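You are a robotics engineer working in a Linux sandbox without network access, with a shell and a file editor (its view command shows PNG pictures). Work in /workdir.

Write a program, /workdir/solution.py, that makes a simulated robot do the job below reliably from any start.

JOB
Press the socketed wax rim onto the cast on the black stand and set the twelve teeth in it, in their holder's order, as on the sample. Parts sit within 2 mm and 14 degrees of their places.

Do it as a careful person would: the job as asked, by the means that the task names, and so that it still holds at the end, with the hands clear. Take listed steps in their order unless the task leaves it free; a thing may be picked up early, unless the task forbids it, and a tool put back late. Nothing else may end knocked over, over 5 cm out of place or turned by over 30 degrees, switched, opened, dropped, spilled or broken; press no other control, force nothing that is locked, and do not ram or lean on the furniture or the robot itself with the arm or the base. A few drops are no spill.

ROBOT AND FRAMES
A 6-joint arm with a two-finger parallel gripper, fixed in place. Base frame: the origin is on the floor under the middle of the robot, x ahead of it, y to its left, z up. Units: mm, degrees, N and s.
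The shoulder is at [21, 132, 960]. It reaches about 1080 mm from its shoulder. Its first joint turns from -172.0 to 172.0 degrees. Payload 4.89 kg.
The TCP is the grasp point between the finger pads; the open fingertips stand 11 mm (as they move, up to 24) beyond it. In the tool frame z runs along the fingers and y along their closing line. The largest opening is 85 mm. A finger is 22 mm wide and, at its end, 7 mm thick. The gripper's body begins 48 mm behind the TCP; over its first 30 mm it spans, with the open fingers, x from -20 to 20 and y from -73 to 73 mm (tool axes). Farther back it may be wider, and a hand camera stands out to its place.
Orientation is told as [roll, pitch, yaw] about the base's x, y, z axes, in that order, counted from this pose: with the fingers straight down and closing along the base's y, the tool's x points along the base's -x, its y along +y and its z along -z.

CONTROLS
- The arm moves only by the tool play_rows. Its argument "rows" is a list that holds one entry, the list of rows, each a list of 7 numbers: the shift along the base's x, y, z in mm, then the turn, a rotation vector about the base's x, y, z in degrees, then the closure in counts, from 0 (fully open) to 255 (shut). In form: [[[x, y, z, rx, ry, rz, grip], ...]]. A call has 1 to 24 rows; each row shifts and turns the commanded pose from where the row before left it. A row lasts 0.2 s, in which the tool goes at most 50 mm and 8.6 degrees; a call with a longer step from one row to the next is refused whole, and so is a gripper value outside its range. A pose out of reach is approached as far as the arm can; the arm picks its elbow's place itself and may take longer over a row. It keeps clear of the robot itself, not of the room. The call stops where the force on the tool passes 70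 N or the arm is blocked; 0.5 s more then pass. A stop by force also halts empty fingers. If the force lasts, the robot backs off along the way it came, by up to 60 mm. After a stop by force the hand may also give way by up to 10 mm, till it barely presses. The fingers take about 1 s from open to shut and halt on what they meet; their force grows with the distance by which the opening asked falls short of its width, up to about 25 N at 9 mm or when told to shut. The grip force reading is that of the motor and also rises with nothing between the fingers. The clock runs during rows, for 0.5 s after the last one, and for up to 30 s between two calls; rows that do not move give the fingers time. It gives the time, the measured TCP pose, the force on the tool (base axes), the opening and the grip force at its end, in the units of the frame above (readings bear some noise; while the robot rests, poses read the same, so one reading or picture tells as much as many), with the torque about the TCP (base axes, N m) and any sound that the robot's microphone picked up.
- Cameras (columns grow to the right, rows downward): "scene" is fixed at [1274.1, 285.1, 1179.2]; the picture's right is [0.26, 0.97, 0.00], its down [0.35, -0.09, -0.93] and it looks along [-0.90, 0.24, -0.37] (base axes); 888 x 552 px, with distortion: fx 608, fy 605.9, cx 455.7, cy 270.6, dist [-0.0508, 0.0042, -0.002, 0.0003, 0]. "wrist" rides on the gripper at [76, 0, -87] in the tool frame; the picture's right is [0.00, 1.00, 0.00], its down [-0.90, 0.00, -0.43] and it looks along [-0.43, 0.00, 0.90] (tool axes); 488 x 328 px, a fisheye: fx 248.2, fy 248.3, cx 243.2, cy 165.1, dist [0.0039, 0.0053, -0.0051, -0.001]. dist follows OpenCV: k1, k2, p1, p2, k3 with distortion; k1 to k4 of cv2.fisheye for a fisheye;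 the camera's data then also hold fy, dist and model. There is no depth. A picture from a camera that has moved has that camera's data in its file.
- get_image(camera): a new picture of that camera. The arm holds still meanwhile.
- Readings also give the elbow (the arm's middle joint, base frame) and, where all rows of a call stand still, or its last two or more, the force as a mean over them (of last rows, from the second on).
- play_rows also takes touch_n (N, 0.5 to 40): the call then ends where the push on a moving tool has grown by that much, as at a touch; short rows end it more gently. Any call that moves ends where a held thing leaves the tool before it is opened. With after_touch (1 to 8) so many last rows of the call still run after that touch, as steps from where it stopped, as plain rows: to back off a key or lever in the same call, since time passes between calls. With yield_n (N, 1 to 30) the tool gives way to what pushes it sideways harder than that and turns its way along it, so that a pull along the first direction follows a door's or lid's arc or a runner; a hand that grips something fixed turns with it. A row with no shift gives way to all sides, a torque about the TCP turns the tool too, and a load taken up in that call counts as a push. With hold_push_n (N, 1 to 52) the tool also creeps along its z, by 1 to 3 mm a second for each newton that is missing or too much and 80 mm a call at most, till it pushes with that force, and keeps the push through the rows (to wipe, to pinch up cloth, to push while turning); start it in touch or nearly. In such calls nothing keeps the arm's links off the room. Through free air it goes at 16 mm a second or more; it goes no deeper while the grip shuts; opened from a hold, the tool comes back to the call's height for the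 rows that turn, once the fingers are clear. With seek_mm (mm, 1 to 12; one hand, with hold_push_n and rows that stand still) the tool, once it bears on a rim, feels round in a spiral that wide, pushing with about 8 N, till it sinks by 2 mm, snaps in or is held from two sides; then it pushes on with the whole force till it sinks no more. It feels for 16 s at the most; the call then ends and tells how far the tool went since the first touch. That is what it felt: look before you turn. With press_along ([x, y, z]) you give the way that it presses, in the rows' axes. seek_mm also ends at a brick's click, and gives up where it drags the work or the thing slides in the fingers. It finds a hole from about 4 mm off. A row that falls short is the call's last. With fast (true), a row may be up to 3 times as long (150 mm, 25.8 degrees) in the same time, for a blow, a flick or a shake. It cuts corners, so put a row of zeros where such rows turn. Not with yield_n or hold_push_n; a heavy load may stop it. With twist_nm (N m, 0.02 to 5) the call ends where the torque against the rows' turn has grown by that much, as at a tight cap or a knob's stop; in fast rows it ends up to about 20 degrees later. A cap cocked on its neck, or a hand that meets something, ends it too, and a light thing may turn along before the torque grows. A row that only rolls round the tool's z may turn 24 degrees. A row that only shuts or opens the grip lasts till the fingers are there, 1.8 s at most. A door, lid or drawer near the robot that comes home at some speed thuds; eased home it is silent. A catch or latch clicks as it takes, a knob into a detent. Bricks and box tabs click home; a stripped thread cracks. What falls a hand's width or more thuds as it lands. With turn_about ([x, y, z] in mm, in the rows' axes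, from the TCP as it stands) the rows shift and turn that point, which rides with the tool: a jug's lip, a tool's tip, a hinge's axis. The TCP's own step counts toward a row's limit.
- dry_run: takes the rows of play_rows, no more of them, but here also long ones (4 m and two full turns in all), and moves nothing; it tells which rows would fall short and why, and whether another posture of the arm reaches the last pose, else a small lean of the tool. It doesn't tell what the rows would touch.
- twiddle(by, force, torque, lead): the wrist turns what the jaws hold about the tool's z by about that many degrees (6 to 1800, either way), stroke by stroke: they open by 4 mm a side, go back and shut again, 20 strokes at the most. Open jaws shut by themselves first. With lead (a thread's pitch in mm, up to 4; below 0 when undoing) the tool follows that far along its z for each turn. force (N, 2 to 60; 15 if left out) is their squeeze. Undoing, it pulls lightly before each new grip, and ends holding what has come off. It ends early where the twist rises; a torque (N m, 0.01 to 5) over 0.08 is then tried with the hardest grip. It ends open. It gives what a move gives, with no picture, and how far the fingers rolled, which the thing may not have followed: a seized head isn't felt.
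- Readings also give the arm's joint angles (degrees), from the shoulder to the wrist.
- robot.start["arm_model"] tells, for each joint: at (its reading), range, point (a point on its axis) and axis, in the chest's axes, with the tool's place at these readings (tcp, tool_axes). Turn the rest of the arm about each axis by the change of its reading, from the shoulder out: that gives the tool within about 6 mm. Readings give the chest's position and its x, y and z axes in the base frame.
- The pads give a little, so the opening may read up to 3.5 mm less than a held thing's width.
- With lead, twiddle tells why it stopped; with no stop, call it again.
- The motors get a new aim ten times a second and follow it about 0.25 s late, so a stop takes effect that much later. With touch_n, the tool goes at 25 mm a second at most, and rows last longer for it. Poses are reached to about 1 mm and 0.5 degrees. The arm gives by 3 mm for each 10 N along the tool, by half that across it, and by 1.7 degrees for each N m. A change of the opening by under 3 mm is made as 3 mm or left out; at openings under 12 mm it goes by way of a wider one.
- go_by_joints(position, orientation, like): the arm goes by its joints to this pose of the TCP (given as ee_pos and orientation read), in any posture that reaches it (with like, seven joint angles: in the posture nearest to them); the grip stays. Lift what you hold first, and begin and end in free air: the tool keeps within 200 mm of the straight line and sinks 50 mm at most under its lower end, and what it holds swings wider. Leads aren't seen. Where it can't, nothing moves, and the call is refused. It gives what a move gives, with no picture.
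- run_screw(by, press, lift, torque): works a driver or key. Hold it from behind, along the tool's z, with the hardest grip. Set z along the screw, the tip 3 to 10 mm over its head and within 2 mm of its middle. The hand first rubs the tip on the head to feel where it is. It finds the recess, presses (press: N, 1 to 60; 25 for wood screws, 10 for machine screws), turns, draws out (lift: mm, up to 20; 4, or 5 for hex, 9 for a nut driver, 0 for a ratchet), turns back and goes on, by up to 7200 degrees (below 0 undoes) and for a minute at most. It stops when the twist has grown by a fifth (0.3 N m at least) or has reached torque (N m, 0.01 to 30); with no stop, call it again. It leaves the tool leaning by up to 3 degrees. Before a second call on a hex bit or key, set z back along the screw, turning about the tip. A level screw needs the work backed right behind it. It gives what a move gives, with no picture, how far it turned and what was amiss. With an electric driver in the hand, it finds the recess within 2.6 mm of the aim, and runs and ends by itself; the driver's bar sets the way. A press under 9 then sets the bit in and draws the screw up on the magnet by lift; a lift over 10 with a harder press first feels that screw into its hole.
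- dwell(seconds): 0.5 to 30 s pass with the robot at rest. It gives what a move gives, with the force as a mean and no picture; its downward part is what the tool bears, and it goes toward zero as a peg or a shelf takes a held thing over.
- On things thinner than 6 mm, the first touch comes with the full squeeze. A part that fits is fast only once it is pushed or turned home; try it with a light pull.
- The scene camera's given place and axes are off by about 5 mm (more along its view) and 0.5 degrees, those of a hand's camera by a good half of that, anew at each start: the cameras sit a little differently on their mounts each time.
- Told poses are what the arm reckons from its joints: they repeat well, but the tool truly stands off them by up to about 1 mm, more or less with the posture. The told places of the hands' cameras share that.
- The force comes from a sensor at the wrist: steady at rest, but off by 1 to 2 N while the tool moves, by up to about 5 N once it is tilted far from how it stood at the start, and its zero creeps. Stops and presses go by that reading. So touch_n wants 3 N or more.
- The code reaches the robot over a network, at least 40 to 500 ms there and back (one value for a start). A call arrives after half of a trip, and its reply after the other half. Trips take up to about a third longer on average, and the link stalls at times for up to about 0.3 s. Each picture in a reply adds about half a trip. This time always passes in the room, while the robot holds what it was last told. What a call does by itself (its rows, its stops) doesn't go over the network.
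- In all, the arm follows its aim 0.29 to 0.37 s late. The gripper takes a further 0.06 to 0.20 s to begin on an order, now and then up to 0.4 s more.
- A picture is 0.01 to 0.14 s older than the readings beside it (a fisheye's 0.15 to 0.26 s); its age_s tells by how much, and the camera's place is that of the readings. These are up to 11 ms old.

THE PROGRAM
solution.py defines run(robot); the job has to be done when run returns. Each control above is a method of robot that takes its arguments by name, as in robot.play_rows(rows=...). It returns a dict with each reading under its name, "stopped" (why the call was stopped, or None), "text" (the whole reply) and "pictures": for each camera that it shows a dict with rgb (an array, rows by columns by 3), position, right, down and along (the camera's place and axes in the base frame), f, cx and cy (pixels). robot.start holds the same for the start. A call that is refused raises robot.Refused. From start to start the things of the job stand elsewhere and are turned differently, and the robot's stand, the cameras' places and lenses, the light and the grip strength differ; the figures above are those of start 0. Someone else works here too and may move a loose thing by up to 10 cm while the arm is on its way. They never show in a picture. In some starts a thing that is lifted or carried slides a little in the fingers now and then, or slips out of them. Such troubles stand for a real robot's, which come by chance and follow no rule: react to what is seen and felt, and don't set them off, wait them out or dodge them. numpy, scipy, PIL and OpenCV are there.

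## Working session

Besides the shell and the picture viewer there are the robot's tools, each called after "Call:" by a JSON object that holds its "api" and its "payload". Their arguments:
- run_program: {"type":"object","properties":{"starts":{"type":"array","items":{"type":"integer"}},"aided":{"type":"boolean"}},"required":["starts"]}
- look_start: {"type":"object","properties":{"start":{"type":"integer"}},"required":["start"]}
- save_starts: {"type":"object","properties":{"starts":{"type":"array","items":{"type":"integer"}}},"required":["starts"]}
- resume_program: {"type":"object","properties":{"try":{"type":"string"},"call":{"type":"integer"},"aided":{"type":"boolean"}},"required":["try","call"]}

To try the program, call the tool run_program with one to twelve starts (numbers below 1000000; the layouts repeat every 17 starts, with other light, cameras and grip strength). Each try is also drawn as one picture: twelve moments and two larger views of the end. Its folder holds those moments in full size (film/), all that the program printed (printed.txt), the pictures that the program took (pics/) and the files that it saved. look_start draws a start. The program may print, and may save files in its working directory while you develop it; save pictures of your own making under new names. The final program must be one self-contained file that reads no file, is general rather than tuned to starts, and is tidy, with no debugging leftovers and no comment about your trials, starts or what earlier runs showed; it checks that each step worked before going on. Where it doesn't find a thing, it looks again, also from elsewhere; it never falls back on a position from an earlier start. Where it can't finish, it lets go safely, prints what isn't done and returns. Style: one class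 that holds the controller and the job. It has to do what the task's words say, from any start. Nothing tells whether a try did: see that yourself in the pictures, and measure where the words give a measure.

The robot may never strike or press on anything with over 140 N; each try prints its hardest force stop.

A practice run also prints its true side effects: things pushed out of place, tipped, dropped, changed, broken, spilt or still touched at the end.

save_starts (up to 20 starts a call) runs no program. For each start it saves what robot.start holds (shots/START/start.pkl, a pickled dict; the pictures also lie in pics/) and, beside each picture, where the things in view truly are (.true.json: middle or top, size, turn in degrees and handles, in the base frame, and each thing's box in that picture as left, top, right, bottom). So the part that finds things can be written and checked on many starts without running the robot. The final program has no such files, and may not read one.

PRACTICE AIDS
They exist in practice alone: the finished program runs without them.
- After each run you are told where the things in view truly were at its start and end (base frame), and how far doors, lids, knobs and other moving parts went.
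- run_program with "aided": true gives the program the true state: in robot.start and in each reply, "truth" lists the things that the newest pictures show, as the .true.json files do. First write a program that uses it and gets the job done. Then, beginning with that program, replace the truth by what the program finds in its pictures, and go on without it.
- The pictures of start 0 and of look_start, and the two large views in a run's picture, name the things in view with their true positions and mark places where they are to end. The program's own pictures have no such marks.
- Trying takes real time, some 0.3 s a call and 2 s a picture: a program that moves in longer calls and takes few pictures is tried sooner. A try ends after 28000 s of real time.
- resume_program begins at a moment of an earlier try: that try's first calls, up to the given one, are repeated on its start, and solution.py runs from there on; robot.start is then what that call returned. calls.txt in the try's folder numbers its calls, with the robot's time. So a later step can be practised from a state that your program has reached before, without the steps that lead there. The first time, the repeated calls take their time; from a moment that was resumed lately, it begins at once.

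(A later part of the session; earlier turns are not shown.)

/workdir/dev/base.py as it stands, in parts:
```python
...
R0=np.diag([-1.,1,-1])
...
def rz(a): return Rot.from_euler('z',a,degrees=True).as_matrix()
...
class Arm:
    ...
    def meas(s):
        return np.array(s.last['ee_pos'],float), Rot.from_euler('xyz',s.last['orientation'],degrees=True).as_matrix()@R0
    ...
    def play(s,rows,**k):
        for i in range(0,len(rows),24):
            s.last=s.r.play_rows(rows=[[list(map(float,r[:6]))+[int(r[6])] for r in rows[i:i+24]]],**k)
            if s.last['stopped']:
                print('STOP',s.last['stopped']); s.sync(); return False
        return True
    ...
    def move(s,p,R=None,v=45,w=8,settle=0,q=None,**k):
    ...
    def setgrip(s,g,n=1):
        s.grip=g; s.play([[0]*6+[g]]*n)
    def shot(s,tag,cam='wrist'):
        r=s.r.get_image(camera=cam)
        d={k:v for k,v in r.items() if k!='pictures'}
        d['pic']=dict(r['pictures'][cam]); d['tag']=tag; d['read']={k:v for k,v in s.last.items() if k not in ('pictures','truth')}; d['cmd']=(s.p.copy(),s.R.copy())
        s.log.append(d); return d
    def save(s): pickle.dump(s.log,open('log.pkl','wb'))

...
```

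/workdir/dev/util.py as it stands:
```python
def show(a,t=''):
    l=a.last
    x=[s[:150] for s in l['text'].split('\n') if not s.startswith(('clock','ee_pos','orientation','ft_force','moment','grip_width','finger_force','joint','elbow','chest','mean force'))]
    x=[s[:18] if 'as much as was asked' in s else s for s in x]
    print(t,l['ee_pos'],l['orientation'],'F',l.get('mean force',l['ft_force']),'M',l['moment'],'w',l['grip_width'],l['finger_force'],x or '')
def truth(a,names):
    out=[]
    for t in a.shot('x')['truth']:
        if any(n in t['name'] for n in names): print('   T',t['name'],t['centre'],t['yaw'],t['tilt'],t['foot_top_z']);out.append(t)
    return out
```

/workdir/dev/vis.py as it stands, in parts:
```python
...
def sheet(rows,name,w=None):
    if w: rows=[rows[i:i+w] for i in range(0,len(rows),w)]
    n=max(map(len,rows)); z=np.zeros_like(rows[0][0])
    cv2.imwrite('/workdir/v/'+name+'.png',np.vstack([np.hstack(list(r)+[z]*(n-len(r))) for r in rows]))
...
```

Call:
{"api": "run_program", "payload": {"starts": [0], "aided": true}}

```text
start 0: the program ran to its end; ended at 71 s after 34 calls; force stops 0; side effects: su rim is still touched; picture: runs/011_start0/film.png
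truly, at the start (base frame, mm): cast stand middle [643.0, 477.0, 809.0], turned -180.0 degrees; large cheek tooth middle [670.0, 571.0, 795.0], turned 156.0 degrees; small cheek tooth middle [519.0, 483.0, 787.0], turned -21.0 degrees; small cheek tooth middle [840.0, 414.0, 787.0], turned -148.0 degrees; pointed tooth middle [847.0, 454.0, 788.0], turned -178.0 degrees; narrow front tooth middle [717.0, 536.0, 795.0], turned -163.0 degrees; wide front tooth middle [627.0, 668.0, 783.0], turned 137.0 degrees; wide front tooth middle [593.0, 651.0, 783.0], turned 97.0 degrees; narrow front tooth middle [835.0, 383.0, 787.0], turned 121.0 degrees; pointed tooth middle [506.0, 508.0, 788.0], turned 2.0 degrees; small cheek tooth middle [699.0, 416.0, 787.0], turned 128.0 degrees; small cheek tooth middle [752.0, 491.0, 795.0], turned 172.0 degrees; large cheek tooth middle [844.0, 494.0, 787.0], turned -87.0 degrees; socketed wax rim middle [543.0, 550.0, 788.0], turned -37.0 degrees; sample denture middle [746.0, 364.0, 803.0], turned -49.0 degrees
truly, at the end (base frame, mm): cast stand middle [643.0, 477.0, 809.0], turned -180.0 degrees; large cheek tooth middle [670.0, 571.0, 795.0], turned 156.0 degrees; small cheek tooth middle [519.0, 483.0, 787.0], turned -21.0 degrees; small cheek tooth middle [840.0, 414.0, 787.0], turned -148.0 degrees; pointed tooth middle [847.0, 454.0, 788.0], turned -178.0 degrees; narrow front tooth middle [717.0, 536.0, 795.0], turned -163.0 degrees; wide front tooth middle [627.0, 668.0, 783.0], turned 137.0 degrees; wide front tooth middle [593.0, 651.0, 783.0], turned 97.0 degrees; narrow front tooth middle [835.0, 383.0, 787.0], turned 121.0 degrees; pointed tooth middle [506.0, 508.0, 788.0], turned 2.0 degrees; small cheek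 tooth middle [699.0, 416.0, 787.0], turned 128.0 degrees; small cheek tooth middle [752.0, 491.0, 795.0], turned 172.0 degrees; large cheek tooth middle [844.0, 494.0, 787.0], turned -87.0 degrees; socketed wax rim middle [643.0, 480.0, 838.0], turned -180.0 degrees; tooth holder middle [721.0, 552.0, 786.0], turned -45.0 degrees; sample denture middle [746.0, 364.0, 803.0], turned -49.0 degrees
, 549.0, 874.0] -36.0 0 [865.0, 882.0]
   T socketed wax rim [643.0, 481.0, 873.0] -179.0 0 [865.0, 882.0]
   T socketed wax rim [642.0, 481.0, 849.0] -179.0 0 [841.0, 857.0]
STOP stopped in row 13: the force on the tool changed by as much as was asked; the commanded pose now lies on the row's line, as far along as the tool got
touch [619.8, 466.2, 865.7] [-0.1, -0.1, -101.8] F [0.8, -1.2, 1.3] M [0.06, 0.04, 0.0] w 12.0 12.0 ['stopped in row 13:']
   T socketed wax rim [642.0, 480.0, 839.0] -179.0 0 [831.0, 847.0]
push 3 [620.0, 466.3, 865.6] [0.0, -0.1, -101.8] F [0.13, -1.67, 2.56] M [0.02, 0.02, -0.02] w 12.0 12.2 
   T socketed wax rim [643.0, 480.0, 839.0] -179.0 0 [831.0, 847.0]
push 6 [620.1, 466.3, 865.5] [0.0, 0.0, -101.8] F [0.0, -1.56, 5.29] M [0.05, 0.0, -0.02] w 12.0 11.8 
   T socketed wax rim [643.0, 480.0, 839.0] -179.0 1 [831.0, 847.0]
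   T socketed wax rim [643.0, 480.0, 839.0] -180.0 0 [831.0, 847.0]
   T socketed wax rim [643.0, 480.0, 839.0] -180.0 0 [831.0, 847.0]
STOP stopped in row 13: the force on the tool changed by as much as was asked; the commanded pose now lies on the row's line, as far along as the tool got
touch [643.8, 476.6, 869.8] [0.1, 0.1, 90.3] F [0.1, -0.4, 0.7] M [0.02, -0.02, 0.0] w 34.8 0.1 ['stopped in row 13:']
push 5 [643.9, 476.6, 869.7] [0.0, 0.1, 90.3] F [-0.44, -1.13, 4.87] M [0.03, 0.02, 0.01] w 34.8 0.4 
push 10 [643.8, 476.7, 869.4] [-0.1, 0.0, 90.3] F [-0.46, -1.71, 9.42] M [0.04, 0.04, 0.0] w 35.2 1.6 
push 15 [643.6, 476.6, 868.6] [-0.1, 0.0, 90.3] F [-1.21, -2.59, 13.84] M [0.02, 0.04, 0.01] w 35.2 1.3 ['heard: snap']
push 20 [643.9, 476.6, 868.5] [0.0, 0.0, 90.3] F [-1.69, -2.83, 19.4] M [-0.01, 0.18, 0.01] w 36.0 3.3 
push 25 [643.9, 476.6, 868.4] [-0.1, 0.0, 90.3] F [-1.97, -3.52, 24.37] M [-0.03, 0.2, 0.0] w 36.4 3.7 
push 30 [644.1, 476.6, 868.3] [0.0, -0.1, 90.3] F [-2.73, -4.14, 29.17] M [-0.03, 0.28, 0.01] w 37.2 4.7 
push 35 [644.3, 476.5, 868.0] [0.1, -0.1, 90.3] F [-3.59, -4.8, 34.28] M [-0.07, 0.4, 0.02] w 37.9 7.0 
push 40 [644.5, 476.5, 867.8] [0.2, -0.2, 90.3] F [-4.5, -5.4, 39.35] M [-0.07, 0.51, 0.02] w 38.9 8.4 
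push 46 [644.7, 476.5, 867.6] [0.2, -0.2, 90.3] F [-5.52, -6.02, 45.27] M [-0.06, 0.64, 0.0] w 39.6 11.0 
push 52 [644.7, 476.5, 867.3] [0.2, -0.2, 90.3] F [-6.62, -6.68, 51.31] M [-0.09, 0.66, 0.01] w 40.8 13.0 
STOP stopped in row 1: the held thing left the tool; the commanded pose is now the measured one
   T socketed wax rim [643.0, 480.0, 838.0] -179.0 0 [830.0, 846.0]
```

```bash
cd /workdir && cat runs/011_start0/calls.txt | cut -c1-150 | tail -18; cat > dev/e6.py <<'EOF'
SOCK=[[23.45,12.1,79.8],[21.41,3.03,74.5],[19.06,-4.2,69.05],[15.68,-11.47,61],[11.22,-17.93,48.5],[4.68,-23.04,24]]
SOCK+=[[-x,y,-t] for x,y,t in SOCK[::-1]]
TT=[([670,571,788],156,10.8),([519,483,780],-21,9.2),([840,414,780],-148,9.2),([847,454,780],-178,8),([717,536,788],-163,5.8)]
def run(robot):
    a=Arm(robot);a.grip=150
    while not a.move([643,477,900]): pass
    for k,(p,yaw,w) in enumerate(TT):
        yaw=45+(yaw-45+90)%180-90
        R=rz(yaw)@R0;c=np.array(p)+[0,0,5.5]-R@[8,0,24.3]
        a.grip=200
        a.move([*c[:2],900],R);a.move(c+[0,0,20],R);a.move(c,R,v=3,touch_n=4);show(a,'down')
        a.setgrip(min(255,int(255-(w-4.5)*3)));show(a,'grip')
        a.move([*c[:2],900],R,v=25);show(a,'up')
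        def tr():
            P=a.meas()[0]+a.meas()[1]@[8,0,24]
            for t in a.shot('x')['truth']:
                if 'tooth' in t['name'] and np.linalg.norm(P[:2]-t['centre'][:2])<5: print('   T',t['name'],t['centre'],t['yaw'],t['tilt'],t['foot_top_z'])
        tr()
        x,y,t=SOCK[k];R=rz(180+t+180)@R0
        s=np.array([643,477,846])+rz(180)@[x,y,0];c=s-R@[8,0,24.3];print('socket',s,t)
        a.move([*c[:2],900],R);a.move(c+[0,0,8],R,v=10);tr()
        a.move(c+[0,0,0],R,v=.7,touch_n=3);show(a,'touch');tr()
        a.play([[0]*6+[a.grip]]*8,hold_push_n=12,seek_mm=3);show(a,'seek');tr()
        a.setgrip(int(255-(w+4)*3));show(a,'open')
        a.move(a.meas()[0]+[0,0,30],v=10);tr()
    a.save()
EOF
cat dev/base.py dev/util.py dev/e6.py > solution.py
```

```text
17 30.4 s play_rows
18 30.8 s get_image
19 36.8 s play_rows
20 38.0 s play_rows
21 38.4 s get_image
22 42.0 s play_rows
23 44.7 s play_rows
24 47.3 s play_rows
25 49.9 s play_rows
26 52.5 s play_rows
27 55.2 s play_rows
28 58.0 s play_rows
29 60.6 s play_rows
30 63.2 s play_rows
31 65.9 s play_rows
32 68.5 s play_rows
33 70.1 s play_rows
34 70.5 s get_image
```

Call:
{"api": "resume_program", "payload": {"try": "011_start0", "call": 26, "aided": true}}

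```text
start 0: the program ran to its end; ended at 227 s after 81 calls; force stops 0; side effects: none; picture: runs/012_start0/film.png
truly, at the start (base frame, mm): cast stand middle [643.0, 477.0, 809.0], turned -180.0 degrees; large cheek tooth middle [670.0, 571.0, 795.0], turned 156.0 degrees; small cheek tooth middle [519.0, 483.0, 787.0], turned -21.0 degrees; small cheek tooth middle [840.0, 414.0, 787.0], turned -148.0 degrees; pointed tooth middle [847.0, 454.0, 788.0], turned -178.0 degrees; narrow front tooth middle [717.0, 536.0, 795.0], turned -163.0 degrees; wide front tooth middle [627.0, 668.0, 783.0], turned 137.0 degrees; wide front tooth middle [593.0, 651.0, 783.0], turned 97.0 degrees; narrow front tooth middle [835.0, 383.0, 787.0], turned 121.0 degrees; pointed tooth middle [506.0, 508.0, 788.0], turned 2.0 degrees; small cheek tooth middle [699.0, 416.0, 787.0], turned 128.0 degrees; small cheek tooth middle [752.0, 491.0, 795.0], turned 172.0 degrees; large cheek tooth middle [844.0, 494.0, 787.0], turned -87.0 degrees; socketed wax rim middle [543.0, 550.0, 788.0], turned -37.0 degrees; sample denture middle [746.0, 364.0, 803.0], turned -49.0 degrees
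truly, at the end (base frame, mm): cast stand middle [633.0, 478.0, 809.0], turned 178.0 degrees; large cheek tooth middle [610.0, 467.0, 847.0], turned -102.0 degrees; small cheek tooth middle [612.0, 475.0, 847.0], turned 72.0 degrees; small cheek tooth middle [614.0, 482.0, 848.0], turned -113.0 degrees; pointed tooth middle [617.0, 488.0, 853.0], turned -129.0 degrees; narrow front tooth middle [633.0, 483.0, 835.0], turned -165.0 degrees; wide front tooth middle [627.0, 668.0, 783.0], turned 137.0 degrees; wide front tooth middle [593.0, 651.0, 783.0], turned 97.0 degrees; narrow front tooth middle [835.0, 383.0, 787.0], turned 121.0 degrees; pointed tooth middle [506.0, 508.0, 788.0], turned 2.0 degrees; small cheek tooth middle [699.0, 416.0, 787.0], turned 128.0 degrees; small cheek tooth middle [752.0, 491.0, 795.0], turned 172.0 degrees; large cheek tooth middle [844.0, 494.0, 787.0], turned -87.0 degrees; socketed wax rim middle [634.0, 481.0, 838.0], turned 178.0 degrees; tooth holder middle [721.0, 552.0, 786.0], turned -45.0 degrees; sample denture middle [746.0, 364.0, 803.0], turned -49.0 degrees
truly, parts that move: kitchen scale tare button slides from 0 (shut) to 2 (open) mm: -0 at the start, -0 to -0 on the way, -0 at the end
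1] F [0.06, -0.2, 0.41] M [0.05, 0.02, 0.0] w 7.6 20.3 
up [853.8, 452.9, 866.3] [0.2, -0.1, 2.1] F [-0.1, -0.8, -0.1] M [0.1, -0.02, 0.01] w 7.6 21.0 ['out of reach, approached as far as the arm can: row 3 (row 3: joint 3 at its end (1 is at the shoulder); short by 12.0 mm and 0.0 degrees)']
   T pointed tooth [846.0, 453.0, 843.0] -178.0 0 [835.0, 851.0]
socket [627.32 488.47 846.  ] 61
   T pointed tooth [627.0, 489.0, 855.0] -118.0 0 [847.0, 863.0]
STOP stopped in row 7: the force on the tool changed by as much as was asked; the commanded pose now lies on the row's line, as far along as the tool got
touch [631.3, 495.6, 876.1] [-0.1, 0.0, 61.2] F [0.1, -0.5, 0.6] M [0.06, -0.01, 0.01] w 7.6 20.8 ['stopped in row 7: ']
   T pointed tooth [627.0, 489.0, 854.0] -118.0 0 [845.0, 862.0]
seek [625.5, 500.6, 870.1] [0.8, 1.5, 60.4] F [-0.13, -0.6, 8.26] M [0.18, 0.17, -0.09] w 7.6 19.7 ['the tool went since the first touch: [-5.7, 4.8, -5.9]']
   T pointed tooth [620.0, 492.0, 851.0] -122.0 31 [842.0, 860.0]
open [625.4, 500.6, 870.3] [0.7, 1.5, 60.4] F [0.04, -0.21, 0.24] M [0.04, 0.0, -0.02] w 12.0 0.0 
down [724.9, 538.5, 817.7] [0.1, 0.1, 17.2] F [0.1, -0.4, 0.6] M [0.04, 0.01, -0.01] w 18.0 0.0 
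grip [724.8, 538.5, 817.9] [-0.1, -0.4, 17.2] F [-0.01, -0.62, 0.63] M [0.07, 0.0, -0.01] w 5.5 23.0 
up [724.8, 538.7, 900.4] [0.1, 0.1, 16.7] F [-0.2, -0.9, -0.1] M [0.09, -0.03, 0.0] w 5.5 22.5 
   T narrow front tooth [716.0, 536.0, 877.0] -164.0 1 [870.0, 885.0]
socket [631.78 494.93 846.  ] 48.5
   T narrow front tooth [631.0, 495.0, 856.0] -132.0 1 [848.0, 863.0]
STOP stopped in row 9: the force on the tool changed by as much as was asked; the commanded pose now lies on the row's line, as far along as the tool got
touch [637.2, 501.0, 875.3] [0.0, 0.1, 48.5] F [0.4, -0.6, 0.6] M [0.07, 0.03, -0.01] w 5.5 23.2 ['stopped in row 9: ']
   T narrow front tooth [631.0, 495.0, 853.0] -132.0 1 [845.0, 860.0]
STOP stopped in row 8: it sank and bears again, or is held from two sides; the commanded pose is now the measured one
seek [638.4, 498.1, 869.7] [-0.1, -0.1, 48.5] F [-0.6, -1.08, 7.61] M [0.07, 0.0, -0.01] w 5.2 22.6 ['the tool went since the first touch: [1.2, -2.8, -5.6]', 'stopped in row 8: it sank and bears again, or is held from two sides; the commanded pose is now the measured one']
   T narrow front tooth [633.0, 492.0, 847.0] -132.0 0 [840.0, 854.0]
open [638.4, 498.0, 869.9] [-0.1, -0.1, 48.5] F [0.14, -0.96, 0.35] M [0.07, -0.01, -0.01] w 10.0 0.0
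```

```bash
cd /workdir && head -48 runs/012_start0/printed.txt | grep -v STOP | cut -c1-260; cd dev; python -c "
from vis import *
L=pickle.load(open('../runs/012_start0/log.pkl','rb'))
ims=[cv2.resize(d['pic']['rgb'][130:250,173:313,::-1],None,fx=2.7,fy=2.7,interpolation=cv2.INTER_CUBIC) for d in L]
sheet(ims,'a',5)"
```

```text
down [677.3, 567.3, 818.2] [0.2, 0.1, -23.9] F [-0.1, -0.2, 0.4] M [0.01, 0.0, -0.01] w 18.8 0.0 
grip [677.4, 567.3, 818.4] [-0.3, 0.0, -23.9] F [0.05, -0.3, 0.6] M [0.05, 0.03, -0.01] w 10.8 17.9 
up [677.6, 567.4, 900.0] [0.2, 0.1, -23.9] F [0.5, -0.2, -0.5] M [0.02, 0.07, 0.0] w 10.8 18.3 
   T large cheek tooth [670.0, 571.0, 876.0] 156.0 2 [869.0, 883.0]
socket [619.55 464.9  846.  ] 79.8
   T large cheek tooth [619.0, 466.0, 855.0] -100.0 2 [848.0, 862.0]
touch [620.9, 473.0, 875.6] [-0.2, 0.0, 79.8] F [-0.2, -0.4, 1.0] M [0.05, -0.04, 0.0] w 10.8 18.6 ['stopped in row 6: ']
   T large cheek tooth [619.0, 466.0, 852.0] -100.0 2 [845.0, 859.0]
seek [619.2, 472.1, 869.8] [-0.8, 0.0, 80.4] F [0.36, -1.41, 7.93] M [-0.01, 0.06, 0.01] w 10.8 17.9 ['the tool went since the first touch: [-1.7, -1.1, -6.0]', 'stopped in row 8: it sank and bears again, or is held from two sides; the commanded pose is now th
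   T large cheek tooth [618.0, 464.0, 848.0] -101.0 4 [840.0, 855.0]
open [619.3, 472.1, 869.7] [-0.9, 0.0, 80.4] F [0.38, 0.06, 0.51] M [-0.02, 0.06, 0.0] w 15.1 0.1 
   T large cheek tooth [618.0, 464.0, 847.0] -101.0 0 [841.0, 854.0]
down [526.7, 479.8, 810.4] [0.1, -0.2, -21.2] F [-0.2, -0.2, 0.3] M [0.02, -0.02, -0.01] w 18.4 0.0 
grip [526.7, 479.8, 810.4] [0.1, -0.2, -21.2] F [-0.11, -0.27, 0.52] M [0.04, 0.02, -0.01] w 9.2 18.9 
up [526.4, 480.9, 900.4] [-0.2, 0.1, -20.7] F [0.1, -0.4, 0.0] M [0.04, 0.01, -0.02] w 9.2 19.5 
   T small cheek tooth [519.0, 484.0, 876.0] -21.0 1 [870.0, 883.0]
socket [621.59 473.97 846.  ] 74.5
   T small cheek tooth [622.0, 475.0, 855.0] 74.0 0 [848.0, 862.0]
touch [623.9, 481.6, 876.0] [0.4, 0.1, 74.7] F [0.1, 0.0, 0.5] M [0.01, 0.02, 0.0] w 9.2 19.2 ['stopped in row 6: ']
   T small cheek tooth [622.0, 474.0, 852.0] 75.0 0 [845.0, 859.0]
seek [622.5, 480.5, 870.0] [-0.3, 0.1, 74.1] F [0.06, -0.59, 7.65] M [0.05, 0.0, 0.0] w 9.2 18.2 ['the tool went since the first touch: [-1.5, -1.1, -6.1]', 'stopped in row 8: it sank and bears again, or is held from two sides; the commanded pose is now the me
   T small cheek tooth [620.0, 473.0, 847.0] 74.0 0 [840.0, 854.0]
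open [622.5, 480.5, 870.0] [-0.3, 0.1, 74.1] F [0.23, -0.19, 0.03] M [0.05, 0.0, 0.0] w 13.7 0.1 
   T small cheek tooth [620.0, 473.0, 847.0] 74.0 0 [841.0, 854.0]
down [846.5, 419.3, 809.7] [-0.2, -0.1, 32.0] F [0.3, -0.7, -0.2] M [0.08, 0.03, 0.0] w 18.8 0.0 
grip [846.8, 419.0, 809.9] [-0.2, -0.1, 32.0] F [0.19, -0.45, 0.01] M [0.06, -0.05, 0.0] w 9.2 19.2 
up [846.4, 417.9, 899.5] [0.2, 0.1, 32.0] F [0.1, -0.5, -0.6] M [0.04, 0.03, 0.0] w 9.2 18.9 
   T small cheek tooth [838.0, 414.0, 877.0] -148.0 0 [870.0, 884.0]
socket [623.94 481.2  846.  ] 69.05
   T small cheek tooth [624.0, 480.0, 856.0] -111.0 0 [849.0, 863.0]
touch [626.7, 488.5, 873.3] [0.1, 0.2, 69.0] F [0.0, 0.0, -0.1] M [-0.01, 0.01, -0.01] w 9.2 24.5 ['stopped in row 11:']
   T small cheek tooth [623.0, 480.0, 851.0] -111.0 0 [844.0, 858.0]
seek [622.3, 487.1, 869.9] [0.2, -0.5, 67.5] F [-0.65, 0.08, 7.34] M [-0.02, 0.13, -0.02] w 9.2 24.8 ['the tool went since the first touch: [-4.2, -1.4, -0.3]', 'stopped in row 8: it sank and bears again, or is held from two sides; the commanded pose is now th
   T small cheek tooth [619.0, 479.0, 847.0] -112.0 2 [840.0, 854.0]
open [623.8, 487.8, 869.9] [0.2, -0.5, 67.5] F [-0.59, -0.58, 0.27] M [0.05, -0.02, 0.0] w 13.7 0.0 
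   T small cheek tooth [619.0, 479.0, 847.0] -111.0 0 [841.0, 854.0]
down [855.1, 454.6, 810.5] [0.2, -0.1, 2.1] F [0.0, -0.1, 0.2] M [0.0, 0.0, 0.0] w 18.4 0.1 
grip [855.2, 454.6, 810.6] [0.2, -0.1, 2.1] F [0.06, -0.2, 0.41] M [0.05, 0.02, 0.0] w 7.6 20.3 
up [853.8, 452.9, 866.3] [0.2, -0.1, 2.1] F [-0.1, -0.8, -0.1] M [0.1, -0.02, 0.01] w 7.6 21.0 ['out of reach, approached as far as the arm can: row 3 (row 3: joint 3 at its end (1 is at the shoulder); short by 12.0 mm and 0.0 degrees)']
   T pointed tooth [846.0, 453.0, 843.0] -178.0 0 [835.0, 851.0]
socket [627.32 488.47 846.  ] 61
   T pointed tooth [627.0, 489.0, 855.0] -118.0 0 [847.0, 863.0]
```

View /workdir/v/a.png

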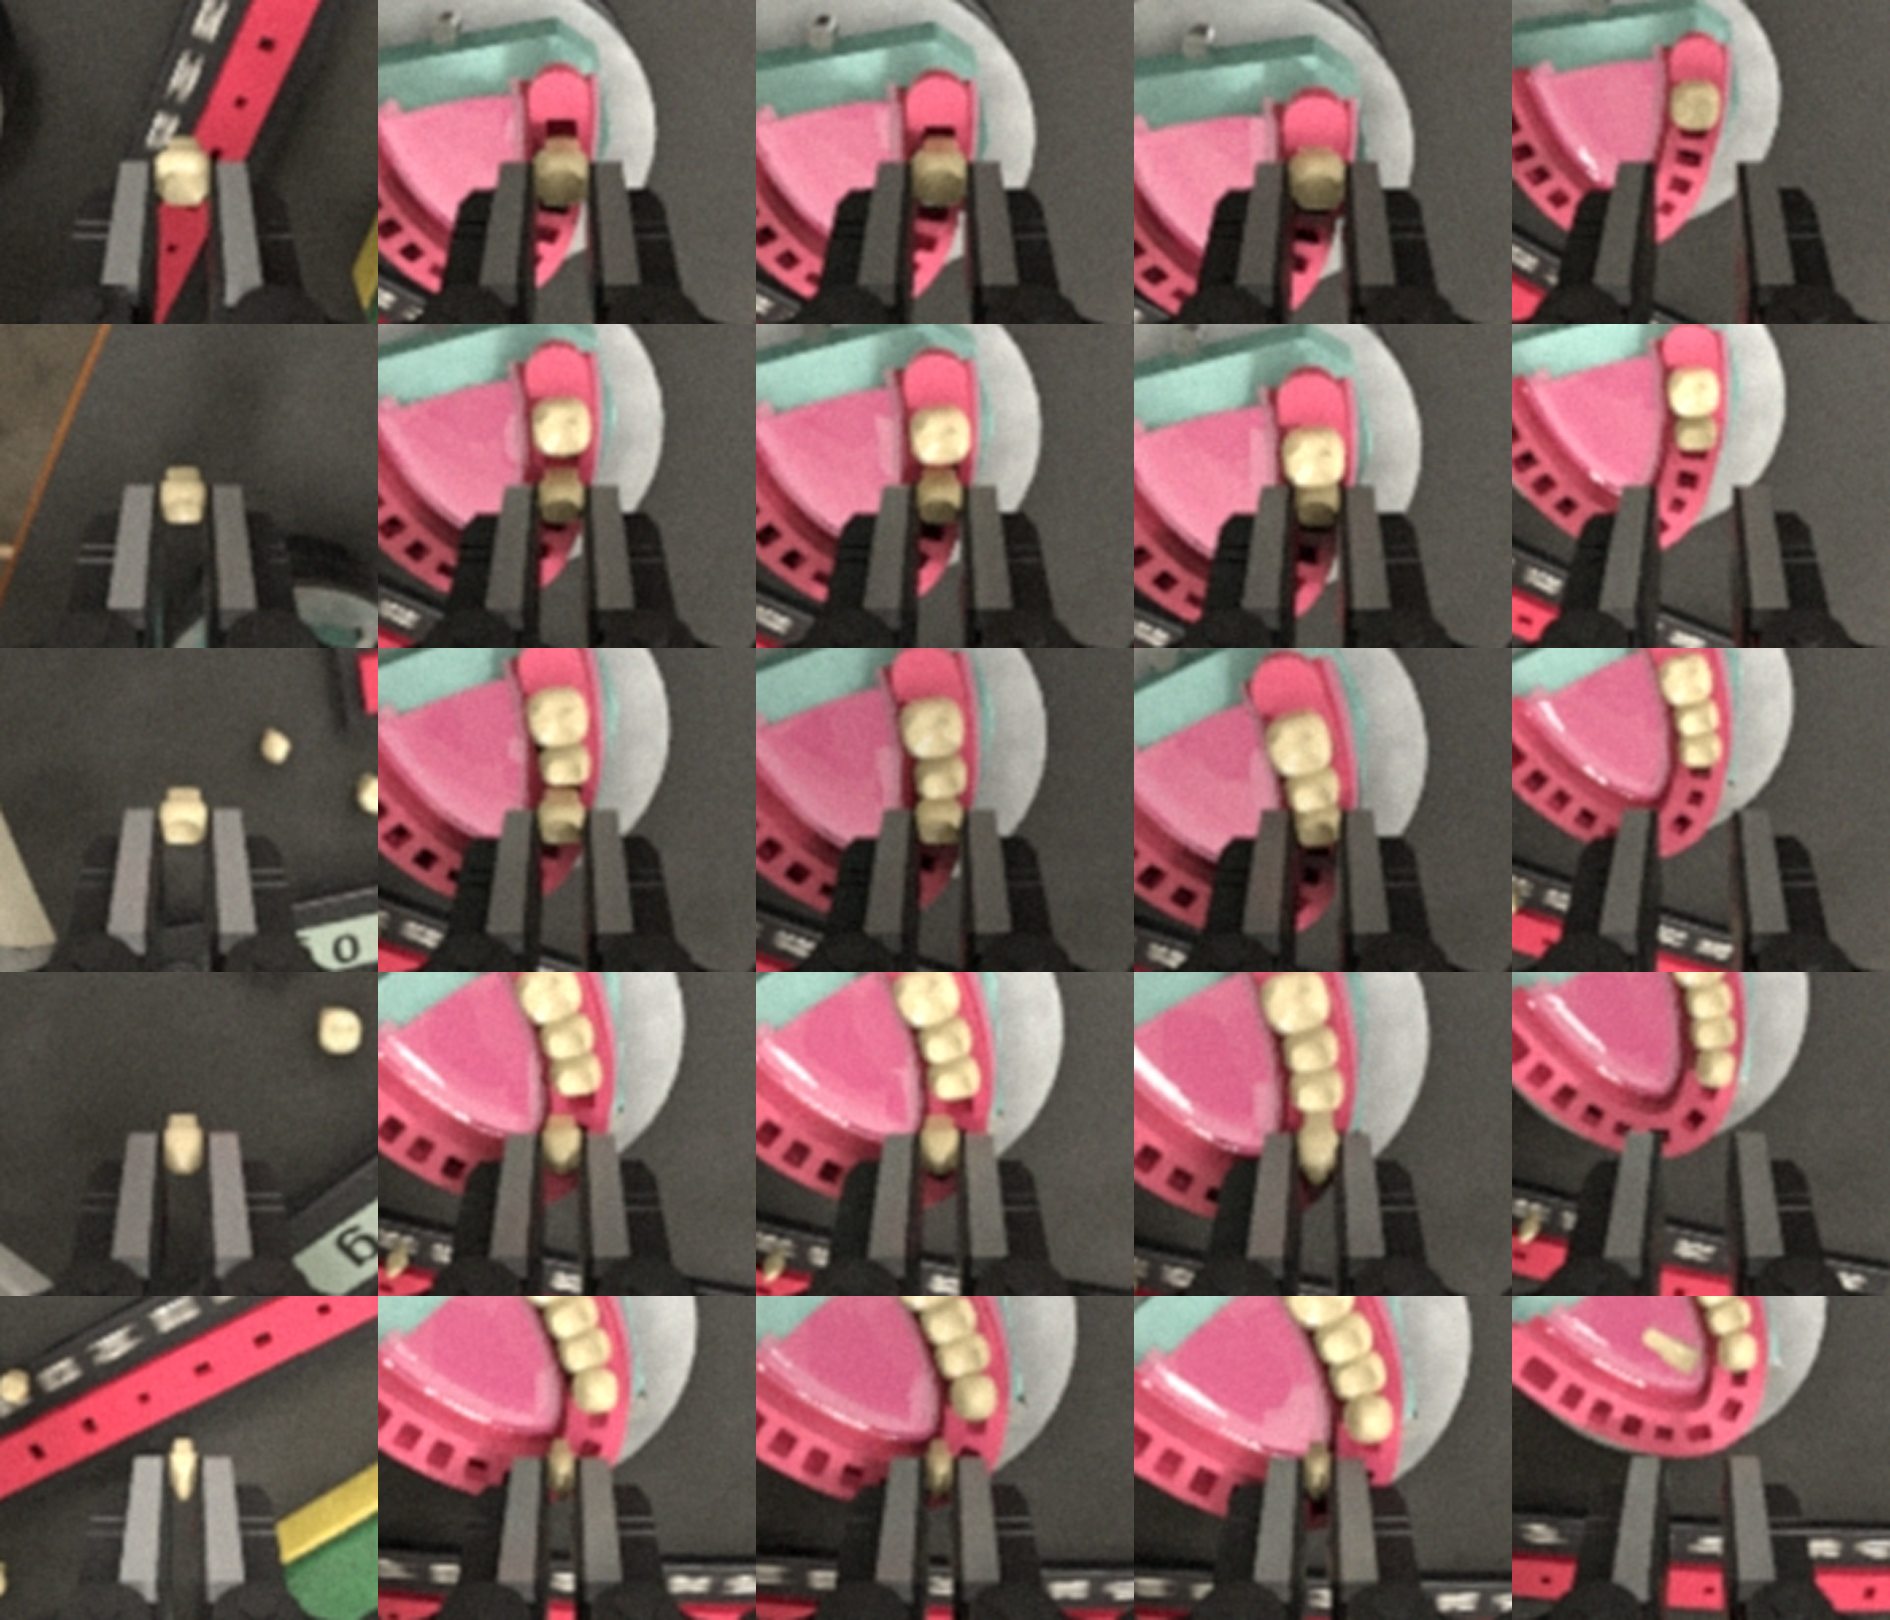

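```bash
cd /workdir && sed -n 24,48p runs/012_start0/calls.txt | tr '\n' ';'; cat > dev/e7.py <<'EOF'
def run(robot):
    a=Arm(robot);a.grip=255
    t=[t for t in truth(a,['large']) if t['centre'][2]>830][0]
    R=rz(t['yaw']+180)@R0;c=np.array([*t['centre'][:2],846.5])-R@[8,0,24.3]
    a.move(c+[0,0,20],R);a.setgrip(255)
    a.move(c,R,v=1,touch_n=3);show(a,'touch')
    for f in (5,10,15,20,25,30,40):
        a.play([[0]*6+[a.grip]]*8,hold_push_n=f);show(a,'push %d'%f)
    a.move(c+[0,0,20],R);a.move(c+[0,0,20],R);truth(a,['large','rim'])
    a.setgrip(200);a.move(c+[0,0,1],R,v=2,touch_n=3);a.setgrip(236);show(a,'grip')
    for i in range(6):
        a.play([[0,0,1,0,0,0,a.grip]]+[[0]*6+[a.grip]]*3);show(a,'pull')
    truth(a,['large','rim'])
    a.play([[0,0,-2,0,0,0,a.grip]]);a.setgrip(200);truth(a,['large','rim'])
    a.move(c+[0,0,60],R)
    for t in truth(a,['wide']): pass
    a.move([640,690,860],rz(45)@R0,settle=2);truth(a,['wide'])
    a.save()
EOF
cat dev/base.py dev/util.py dev/e7.py > solution.py
```

```text
24 47.3 s play_rows;25 49.9 s play_rows;26 52.5 s play_rows;27 53.8 s play_rows;28 57.9 s play_rows;29 59.3 s play_rows;30 61.7 s play_rows;31 63.2 s play_rows;32 65.0 s play_rows;33 65.4 s get_image;34 69.2 s play_rows;35 70.9 s play_rows;36 71.3 s get_image;37 73.5 s play_rows;38 73.9 s get_image;39 83.1 s play_rows;40 83.6 s get_image;41 85.4 s play_rows;42 87.0 s play_rows;43 87.4 s get_image;44 91.2 s play_rows;45 92.6 s play_rows;46 95.2 s play_rows;47 97.0 s play_rows;48 98.9 s play_rows;
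```

Call:
{"api": "resume_program", "payload": {"try": "012_start0", "call": 42, "aided": true}}

```text
start 0: the program ran to its end; ended at 143 s after 31 calls; force stops 0; side effects: none; picture: runs/013_start0/film.png
truly, at the start (base frame, mm): cast stand middle [643.0, 477.0, 809.0], turned -180.0 degrees; large cheek tooth middle [670.0, 571.0, 795.0], turned 156.0 degrees; small cheek tooth middle [519.0, 483.0, 787.0], turned -21.0 degrees; small cheek tooth middle [840.0, 414.0, 787.0], turned -148.0 degrees; pointed tooth middle [847.0, 454.0, 788.0], turned -178.0 degrees; narrow front tooth middle [717.0, 536.0, 795.0], turned -163.0 degrees; wide front tooth middle [627.0, 668.0, 783.0], turned 137.0 degrees; wide front tooth middle [593.0, 651.0, 783.0], turned 97.0 degrees; narrow front tooth middle [835.0, 383.0, 787.0], turned 121.0 degrees; pointed tooth middle [506.0, 508.0, 788.0], turned 2.0 degrees; small cheek tooth middle [699.0, 416.0, 787.0], turned 128.0 degrees; small cheek tooth middle [752.0, 491.0, 795.0], turned 172.0 degrees; large cheek tooth middle [844.0, 494.0, 787.0], turned -87.0 degrees; socketed wax rim middle [543.0, 550.0, 788.0], turned -37.0 degrees; sample denture middle [746.0, 364.0, 803.0], turned -49.0 degrees
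truly, at the end (base frame, mm): cast stand middle [642.0, 476.0, 809.0], turned 178.0 degrees; large cheek tooth middle [618.0, 464.0, 847.0], turned -101.0 degrees; small cheek tooth middle [840.0, 414.0, 787.0], turned -148.0 degrees; pointed tooth middle [847.0, 454.0, 788.0], turned -178.0 degrees; narrow front tooth middle [717.0, 536.0, 795.0], turned -163.0 degrees; wide front tooth middle [627.0, 668.0, 783.0], turned 137.0 degrees; wide front tooth middle [593.0, 651.0, 783.0], turned 97.0 degrees; narrow front tooth middle [835.0, 383.0, 787.0], turned 121.0 degrees; small cheek tooth middle [699.0, 416.0, 787.0], turned 128.0 degrees; small cheek tooth middle [752.0, 491.0, 795.0], turned 172.0 degrees; large cheek tooth middle [844.0, 494.0, 787.0], turned -87.0 degrees; socketed wax rim middle [642.0, 479.0, 838.0], turned 179.0 degrees; tall snuffing thimble middle [665.0, 721.0, 797.0], turned -45.0 degrees; hot rim plate middle [639.0, 803.0, 789.0], turned -42.0 degrees; sponge middle [781.0, 640.0, 796.0]; tooth holder middle [721.0, 552.0, 786.0], turned -45.0 degrees
the row's line, as far along as the tool got
touch [619.3, 472.0, 877.6] [0.2, -0.1, 78.9] F [0.0, -0.3, 1.0] M [0.05, 0.02, 0.0] w 0.0 15.7 ['stopped in row 17:']
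push 5 [619.3, 472.0, 877.5] [0.2, -0.1, 78.9] F [-0.62, -0.4, 4.32] M [0.01, 0.03, -0.01] w 0.0 14.9 
push 10 [619.3, 472.1, 877.3] [0.1, -0.1, 78.9] F [-1.73, -0.95, 9.51] M [-0.09, 0.1, -0.01] w 0.0 15.1 
push 15 [619.3, 472.2, 877.2] [-0.1, 0.0, 78.8] F [-2.74, -1.35, 14.21] M [-0.13, 0.11, -0.01] w 0.0 15.4 
push 20 [619.3, 472.2, 877.1] [-0.1, 0.1, 78.8] F [-3.96, -1.77, 19.55] M [-0.16, 0.13, -0.04] w 0.0 15.0 
push 25 [619.4, 472.2, 877.1] [-0.2, 0.1, 78.8] F [-4.95, -2.28, 24.18] M [-0.21, 0.18, -0.03] w 0.0 15.3 
push 30 [619.5, 472.3, 876.9] [-0.2, 0.1, 78.8] F [-6.1, -2.8, 29.57] M [-0.28, 0.21, -0.03] w 0.0 15.3 
push 40 [619.4, 472.3, 876.8] [-0.3, 0.2, 78.8] F [-8.06, -3.64, 38.94] M [-0.37, 0.25, -0.05] w 0.0 15.3 
   T large cheek tooth [618.0, 464.0, 847.0] -101.0 0 [841.0, 854.0]
   T large cheek tooth [844.0, 494.0, 787.0] -87.0 0 [780.0, 793.0]
   T socketed wax rim [642.0, 479.0, 838.0] 179.0 0 [830.0, 846.0]
grip [619.7, 471.7, 871.4] [0.1, -0.2, 78.7] F [0.34, -0.57, 0.13] M [0.07, 0.01, 0.0] w 10.8 18.3 
pull [619.8, 471.8, 872.3] [0.1, -0.2, 78.7] F [0.18, -0.51, -0.15] M [0.05, 0.04, -0.01] w 10.8 17.6 
pull [619.9, 471.6, 873.3] [0.1, -0.2, 78.7] F [-0.06, -0.68, -0.23] M [0.09, -0.02, -0.02] w 10.8 18.3 
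pull [619.8, 471.8, 874.2] [0.1, -0.2, 78.7] F [0.05, -0.43, -0.11] M [0.05, 0.02, 0.0] w 10.8 18.9 
pull [619.7, 471.8, 875.3] [0.1, -0.2, 78.7] F [0.12, -0.47, -0.08] M [0.02, 0.04, 0.0] w 10.8 18.1 
pull [619.7, 471.7, 876.3] [0.1, -0.2, 78.7] F [0.23, -0.57, -0.22] M [0.06, 0.02, 0.0] w 10.8 18.4 
pull [619.7, 471.7, 877.2] [0.1, -0.2, 78.7] F [0.14, -0.65, -0.17] M [0.09, 0.04, 0.01] w 10.8 18.0 
   T large cheek tooth [618.0, 464.0, 853.0] -101.0 2 [846.0, 860.0]
   T large cheek tooth [844.0, 494.0, 787.0] -87.0 0 [780.0, 793.0]
   T socketed wax rim [642.0, 479.0, 838.0] 179.0 0 [830.0, 845.0]
   T large cheek tooth [618.0, 464.0, 847.0] -101.0 0 [841.0, 854.0]
   T large cheek tooth [844.0, 494.0, 787.0] -87.0 0 [780.0, 793.0]
   T socketed wax rim [642.0, 479.0, 838.0] 179.0 0 [830.0, 846.0]
   T wide front tooth [627.0, 668.0, 783.0] 137.0 96 [779.0, 788.0]
   T wide front tooth [593.0, 651.0, 783.0] 97.0 96 [779.0, 788.0]
   T wide front tooth [627.0, 668.0, 783.0] 137.0 96 [779.0, 788.0]
   T wide front tooth [593.0, 651.0, 783.0] 97.0 96 [779.0, 788.0]
```

```bash
cd /workdir/dev && cat > lay.py <<'EOF'
from vis import *
import json
def things(s):
    T={}
    for c in ('scene','wrist'):
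        for t in json.load(open(f'../shots/{s}/pics/000_{c}.true.json'))['things']: T[(t['name'],tuple(t['centre']))]=t
    return list(T.values())
if __name__=='__main__':
  im=np.full((1000,1500,3),255,np.uint8)
  for s in range(17):
    T=things(s);N={t['name']:t for t in T}
    st=pickle.load(open(f'../shots/{s}/start.pkl','rb'))
    h=np.array(N['tooth holder']['centre'][:2]) if 'tooth holder' in N else np.array(N['sample denture']['centre'][:2])-[25,-188] if 'sample denture' in N else None
    print(s,h,st['ee_pos'],st['chest position'],len([t for t in T if t['name'].endswith('tooth')]),[(n[:8],(rz(45)[:2,:2]@(np.array(t['centre'][:2])-h)).round()) for n,t in N.items() if 'tooth' not in n and h is not None])
    if h is None: continue
    for t in T:
        q=rz(45)[:2,:2]@(np.array(t['centre'][:2])-h);u=(int(750+2*q[0]),int(400-2*q[1]))
        if t['name'].endswith('tooth'): cv2.circle(im,u,6,(0,0,255) if t['tilt']>30 else (0,0,0),-1)
        elif 'holder' in t['name']: cv2.rectangle(im,(750-268,400-46),(750+268,400+46),(0,0,200))
        else: cv2.circle(im,u,int(max(t.get('size',[60,60])[:2])),{'cast':(200,200,0),'sock':(200,0,255)}.get(t['name'][:4],(0,150,0)))
  cv2.imwrite('../v/a.png',im)
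EOF
python lay.py
```

```text
0 [721. 552.] [481.3, 262.8, 1048.2] [0.1, -0.2, 959.8] 12 [('cast sta', array([  -2., -108.])), ('socketed', array([-124., -127.])), ('sample d', array([ 151., -115.]))]
1 [615. 516.] [266.3, 571.8, 1044.0] [-0.1, -0.3, 960.0] 10 [('cast sta', array([  36., -148.])), ('socketed', array([ -99., -112.])), ('tall snu', array([-160.,   81.])), ('hot rim ', array([-236.,  120.]))]
2 None [150.8, 489.3, 1062.3] [-0.0, -0.0, 960.1] 12 []
3 None [189.5, 517.2, 1083.3] [-0.0, -0.1, 960.1] 12 []
4 None [596.9, 12.1, 1069.6] [0.0, 0.1, 960.0] 10 []
5 None [142.0, 441.1, 1058.2] [-0.0, 0.0, 959.9] 0 []
6 None [560.6, -1.8, 1043.6] [0.0, 0.0, 960.1] 8 []
7 None [567.9, 17.8, 1130.7] [-0.2, -0.2, 959.9] 2 []
8 [650. 411.] [559.6, -35.5, 1085.4] [0.0, -0.1, 960.1] 12 [('cast sta', array([   8., -110.])), ('socketed', array([-169.,  -83.])), ('sample d', array([ 151., -115.]))]
9 None [256.3, 536.4, 1138.5] [-0.1, 0.2, 960.1] 12 []
10 [650. 552.] [530.4, 180.0, 1063.9] [-0.1, -0.1, 959.8] 12 [('cast sta', array([ -12., -112.])), ('socketed', array([-259.,  -58.])), ('sample d', array([ 151., -115.]))]
11 None [446.0, 396.6, 1122.9] [0.1, 0.0, 960.0] 12 []
12 None [159.0, 485.9, 1121.3] [-0.1, -0.2, 960.1] 12 []
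13 None [581.2, -183.7, 1082.9] [-0.0, 0.1, 960.2] 11 []
14 [686. 446.] [373.2, 276.6, 1042.2] [-0.0, 0.1, 959.9] 12 [('cast sta', array([ -11., -128.])), ('socketed', array([-202., -137.])), ('sample d', array([ 151., -115.]))]
15 [615. 516.] [335.3, 476.3, 1098.9] [0.0, -0.0, 959.8] 12 [('cast sta', array([ -76., -107.])), ('socketed', array([-234., -145.])), ('tall snu', array([-160.,   81.]))]
16 [721. 482.] [597.5, 98.2, 1107.1] [0.1, 0.1, 960.0] 4 [('cast sta', array([  25., -112.])), ('socketed', array([-200.,  -88.])), ('sample d', array([ 151., -115.]))]
```

View /workdir/v/a.png

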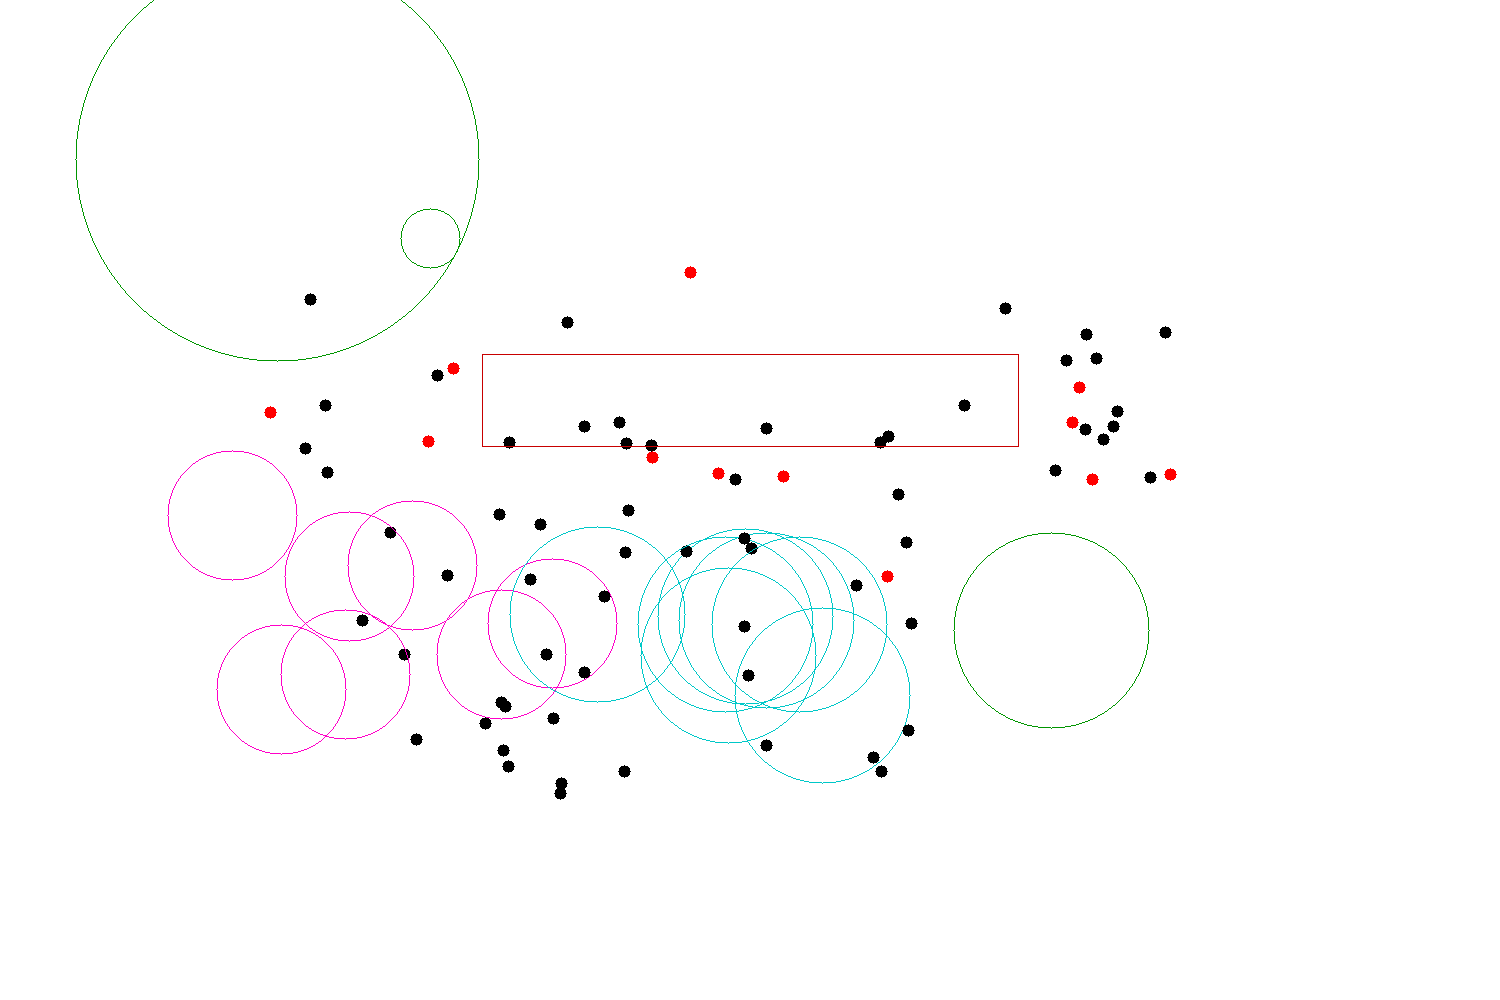

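```bash
cd /workdir/dev && python -c "
from lay import *
for s in (0,13):
    st=pickle.load(open(f'../shots/{s}/start.pkl','rb'))
    for k,v in st['arm_model'].items(): print(k,v)
    print(st['ee_pos'],st['orientation'],st.get(\"joints allow a turn about the tool's z of\"))
print({k:v for k,v in st['pictures']['wrist'].items() if k!='rgb'})
for s in range(17):
    print(s,[(t['name'][:6],t['tilt'],t['foot_top_z'],t['centre'][2]) for t in things(s) if t['name'].endswith('tooth') and (t['tilt']>2 or t['foot_top_z'][0] not in(780,788))])
ims=[]
for s in range(17):
    st=pickle.load(open(f'../shots/{s}/start.pkl','rb'));ims.append(txt(cv2.resize(st['pictures']['wrist']['rgb'][:,:,::-1],None,fx=.75,fy=.75),s))
sheet(ims,'a',5)
"
```

```text
at [16.32, -0.32, 0.0, 104.33, 104.05, 90.04, 16.31]
range [[-170.0, 170.0], [-95.0, 112.0], [0.0, 0.0], [2.0, 164.0], [-66.0, 273.0], [-170.0, 170.0], [-175.0, 175.0]]
point [[60.0, 0.0, 0.0], [21.2, 132.4, 0.0], [21.2, 132.4, 0.0], [55.8, 6.0, 425.0], [420.8, 112.9, 330.1], [385.1, 234.8, 330.1], [481.1, 262.8, 230.1]]
axis [[0.0, 0.0, 1.0], [-0.281, 0.9597, 0.0], [0.0, 0.0, 0.0], [-0.281, 0.9597, 0.0], [0.281, -0.9597, 0.0], [-0.9597, -0.281, -0.0006], [0.0008, -0.0005, -1.0]]
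slides [False, False, False, False, False, False, False]
tcp [481.2, 262.8, 88.1]
tool_axes [[-1.0, -0.0001, -0.0008], [-0.0001, 1.0, -0.0005], [0.0008, -0.0005, -1.0]]
[481.3, 262.8, 1048.2] [0.0, 0.0, 0.0] None
at [-33.5, 6.52, 0.0, 91.89, 98.42, 89.97, -33.52]
range [[-170.0, 170.0], [-95.0, 112.0], [0.0, 0.0], [2.0, 164.0], [-66.0, 273.0], [-170.0, 170.0], [-175.0, 175.0]]
point [[60.0, 0.0, 0.0], [136.2, 115.1, 0.0], [136.2, 115.1, 0.0], [104.1, -20.8, 422.2], [427.5, -234.9, 364.9], [497.6, -129.0, 364.9], [581.0, -184.1, 264.9]]
axis [[0.0, 0.0, 1.0], [0.552, 0.8338, 0.0], [0.0, 0.0, 0.0], [0.552, 0.8338, 0.0], [-0.552, -0.8338, 0.0], [-0.8338, 0.552, -0.0002], [0.0005, 0.0004, -1.0]]
slides [False, False, False, False, False, False, False]
tcp [581.1, -184.1, 122.9]
tool_axes [[-1.0, -0.0003, -0.0005], [-0.0003, 1.0, 0.0004], [0.0005, 0.0004, -1.0]]
[581.2, -183.7, 1082.9] [0.0, 0.0, 0.0] None
{'position': array([ 505.4, -184.6, 1168.9]), 'right': array([-0.0002,  1.    ,  0.0004]), 'down': array([ 0.9028, -0.0001,  0.4301]), 'along': array([ 0.4301,  0.0004, -0.9028]), 'f': 248.2, 'cx': 243.2, 'cy': 165.1, 'fy': 248.3, 'dist': array([ 0.0039,  0.0053, -0.0051, -0.001 ]), 'model': 'fisheye', 'age_s': 0.191}
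0 [('wide f', 96, [779.0, 788.0], 783.0), ('wide f', 96, [779.0, 788.0], 783.0)]
1 [('wide f', 96, [779.0, 788.0], 783.0)]
2 [('narrow', 96, [779.0, 787.0], 783.0)]
3 [('narrow', 101, [778.0, 788.0], 783.0)]
4 [('small ', 80, [778.0, 788.0], 783.0)]
5 []
6 []
7 [('wide f', 96, [779.0, 788.0], 783.0)]
8 [('narrow', 96, [779.0, 787.0], 783.0), ('large ', 79, [778.0, 792.0], 785.0)]
9 [('narrow', 91, [779.0, 788.0], 783.0)]
10 [('small ', 82, [778.0, 790.0], 784.0), ('narrow', 96, [779.0, 787.0], 783.0), ('wide f', 96, [779.0, 788.0], 783.0), ('pointe', 79, [778.0, 789.0], 783.0)]
11 [('narrow', 101, [778.0, 788.0], 783.0)]
12 [('narrow', 101, [778.0, 788.0], 783.0)]
13 [('narrow', 96, [779.0, 787.0], 783.0)]
14 [('narrow', 101, [778.0, 788.0], 783.0), ('wide f', 96, [779.0, 788.0], 783.0)]
15 [('narrow', 96, [779.0, 787.0], 783.0)]
16 []
```

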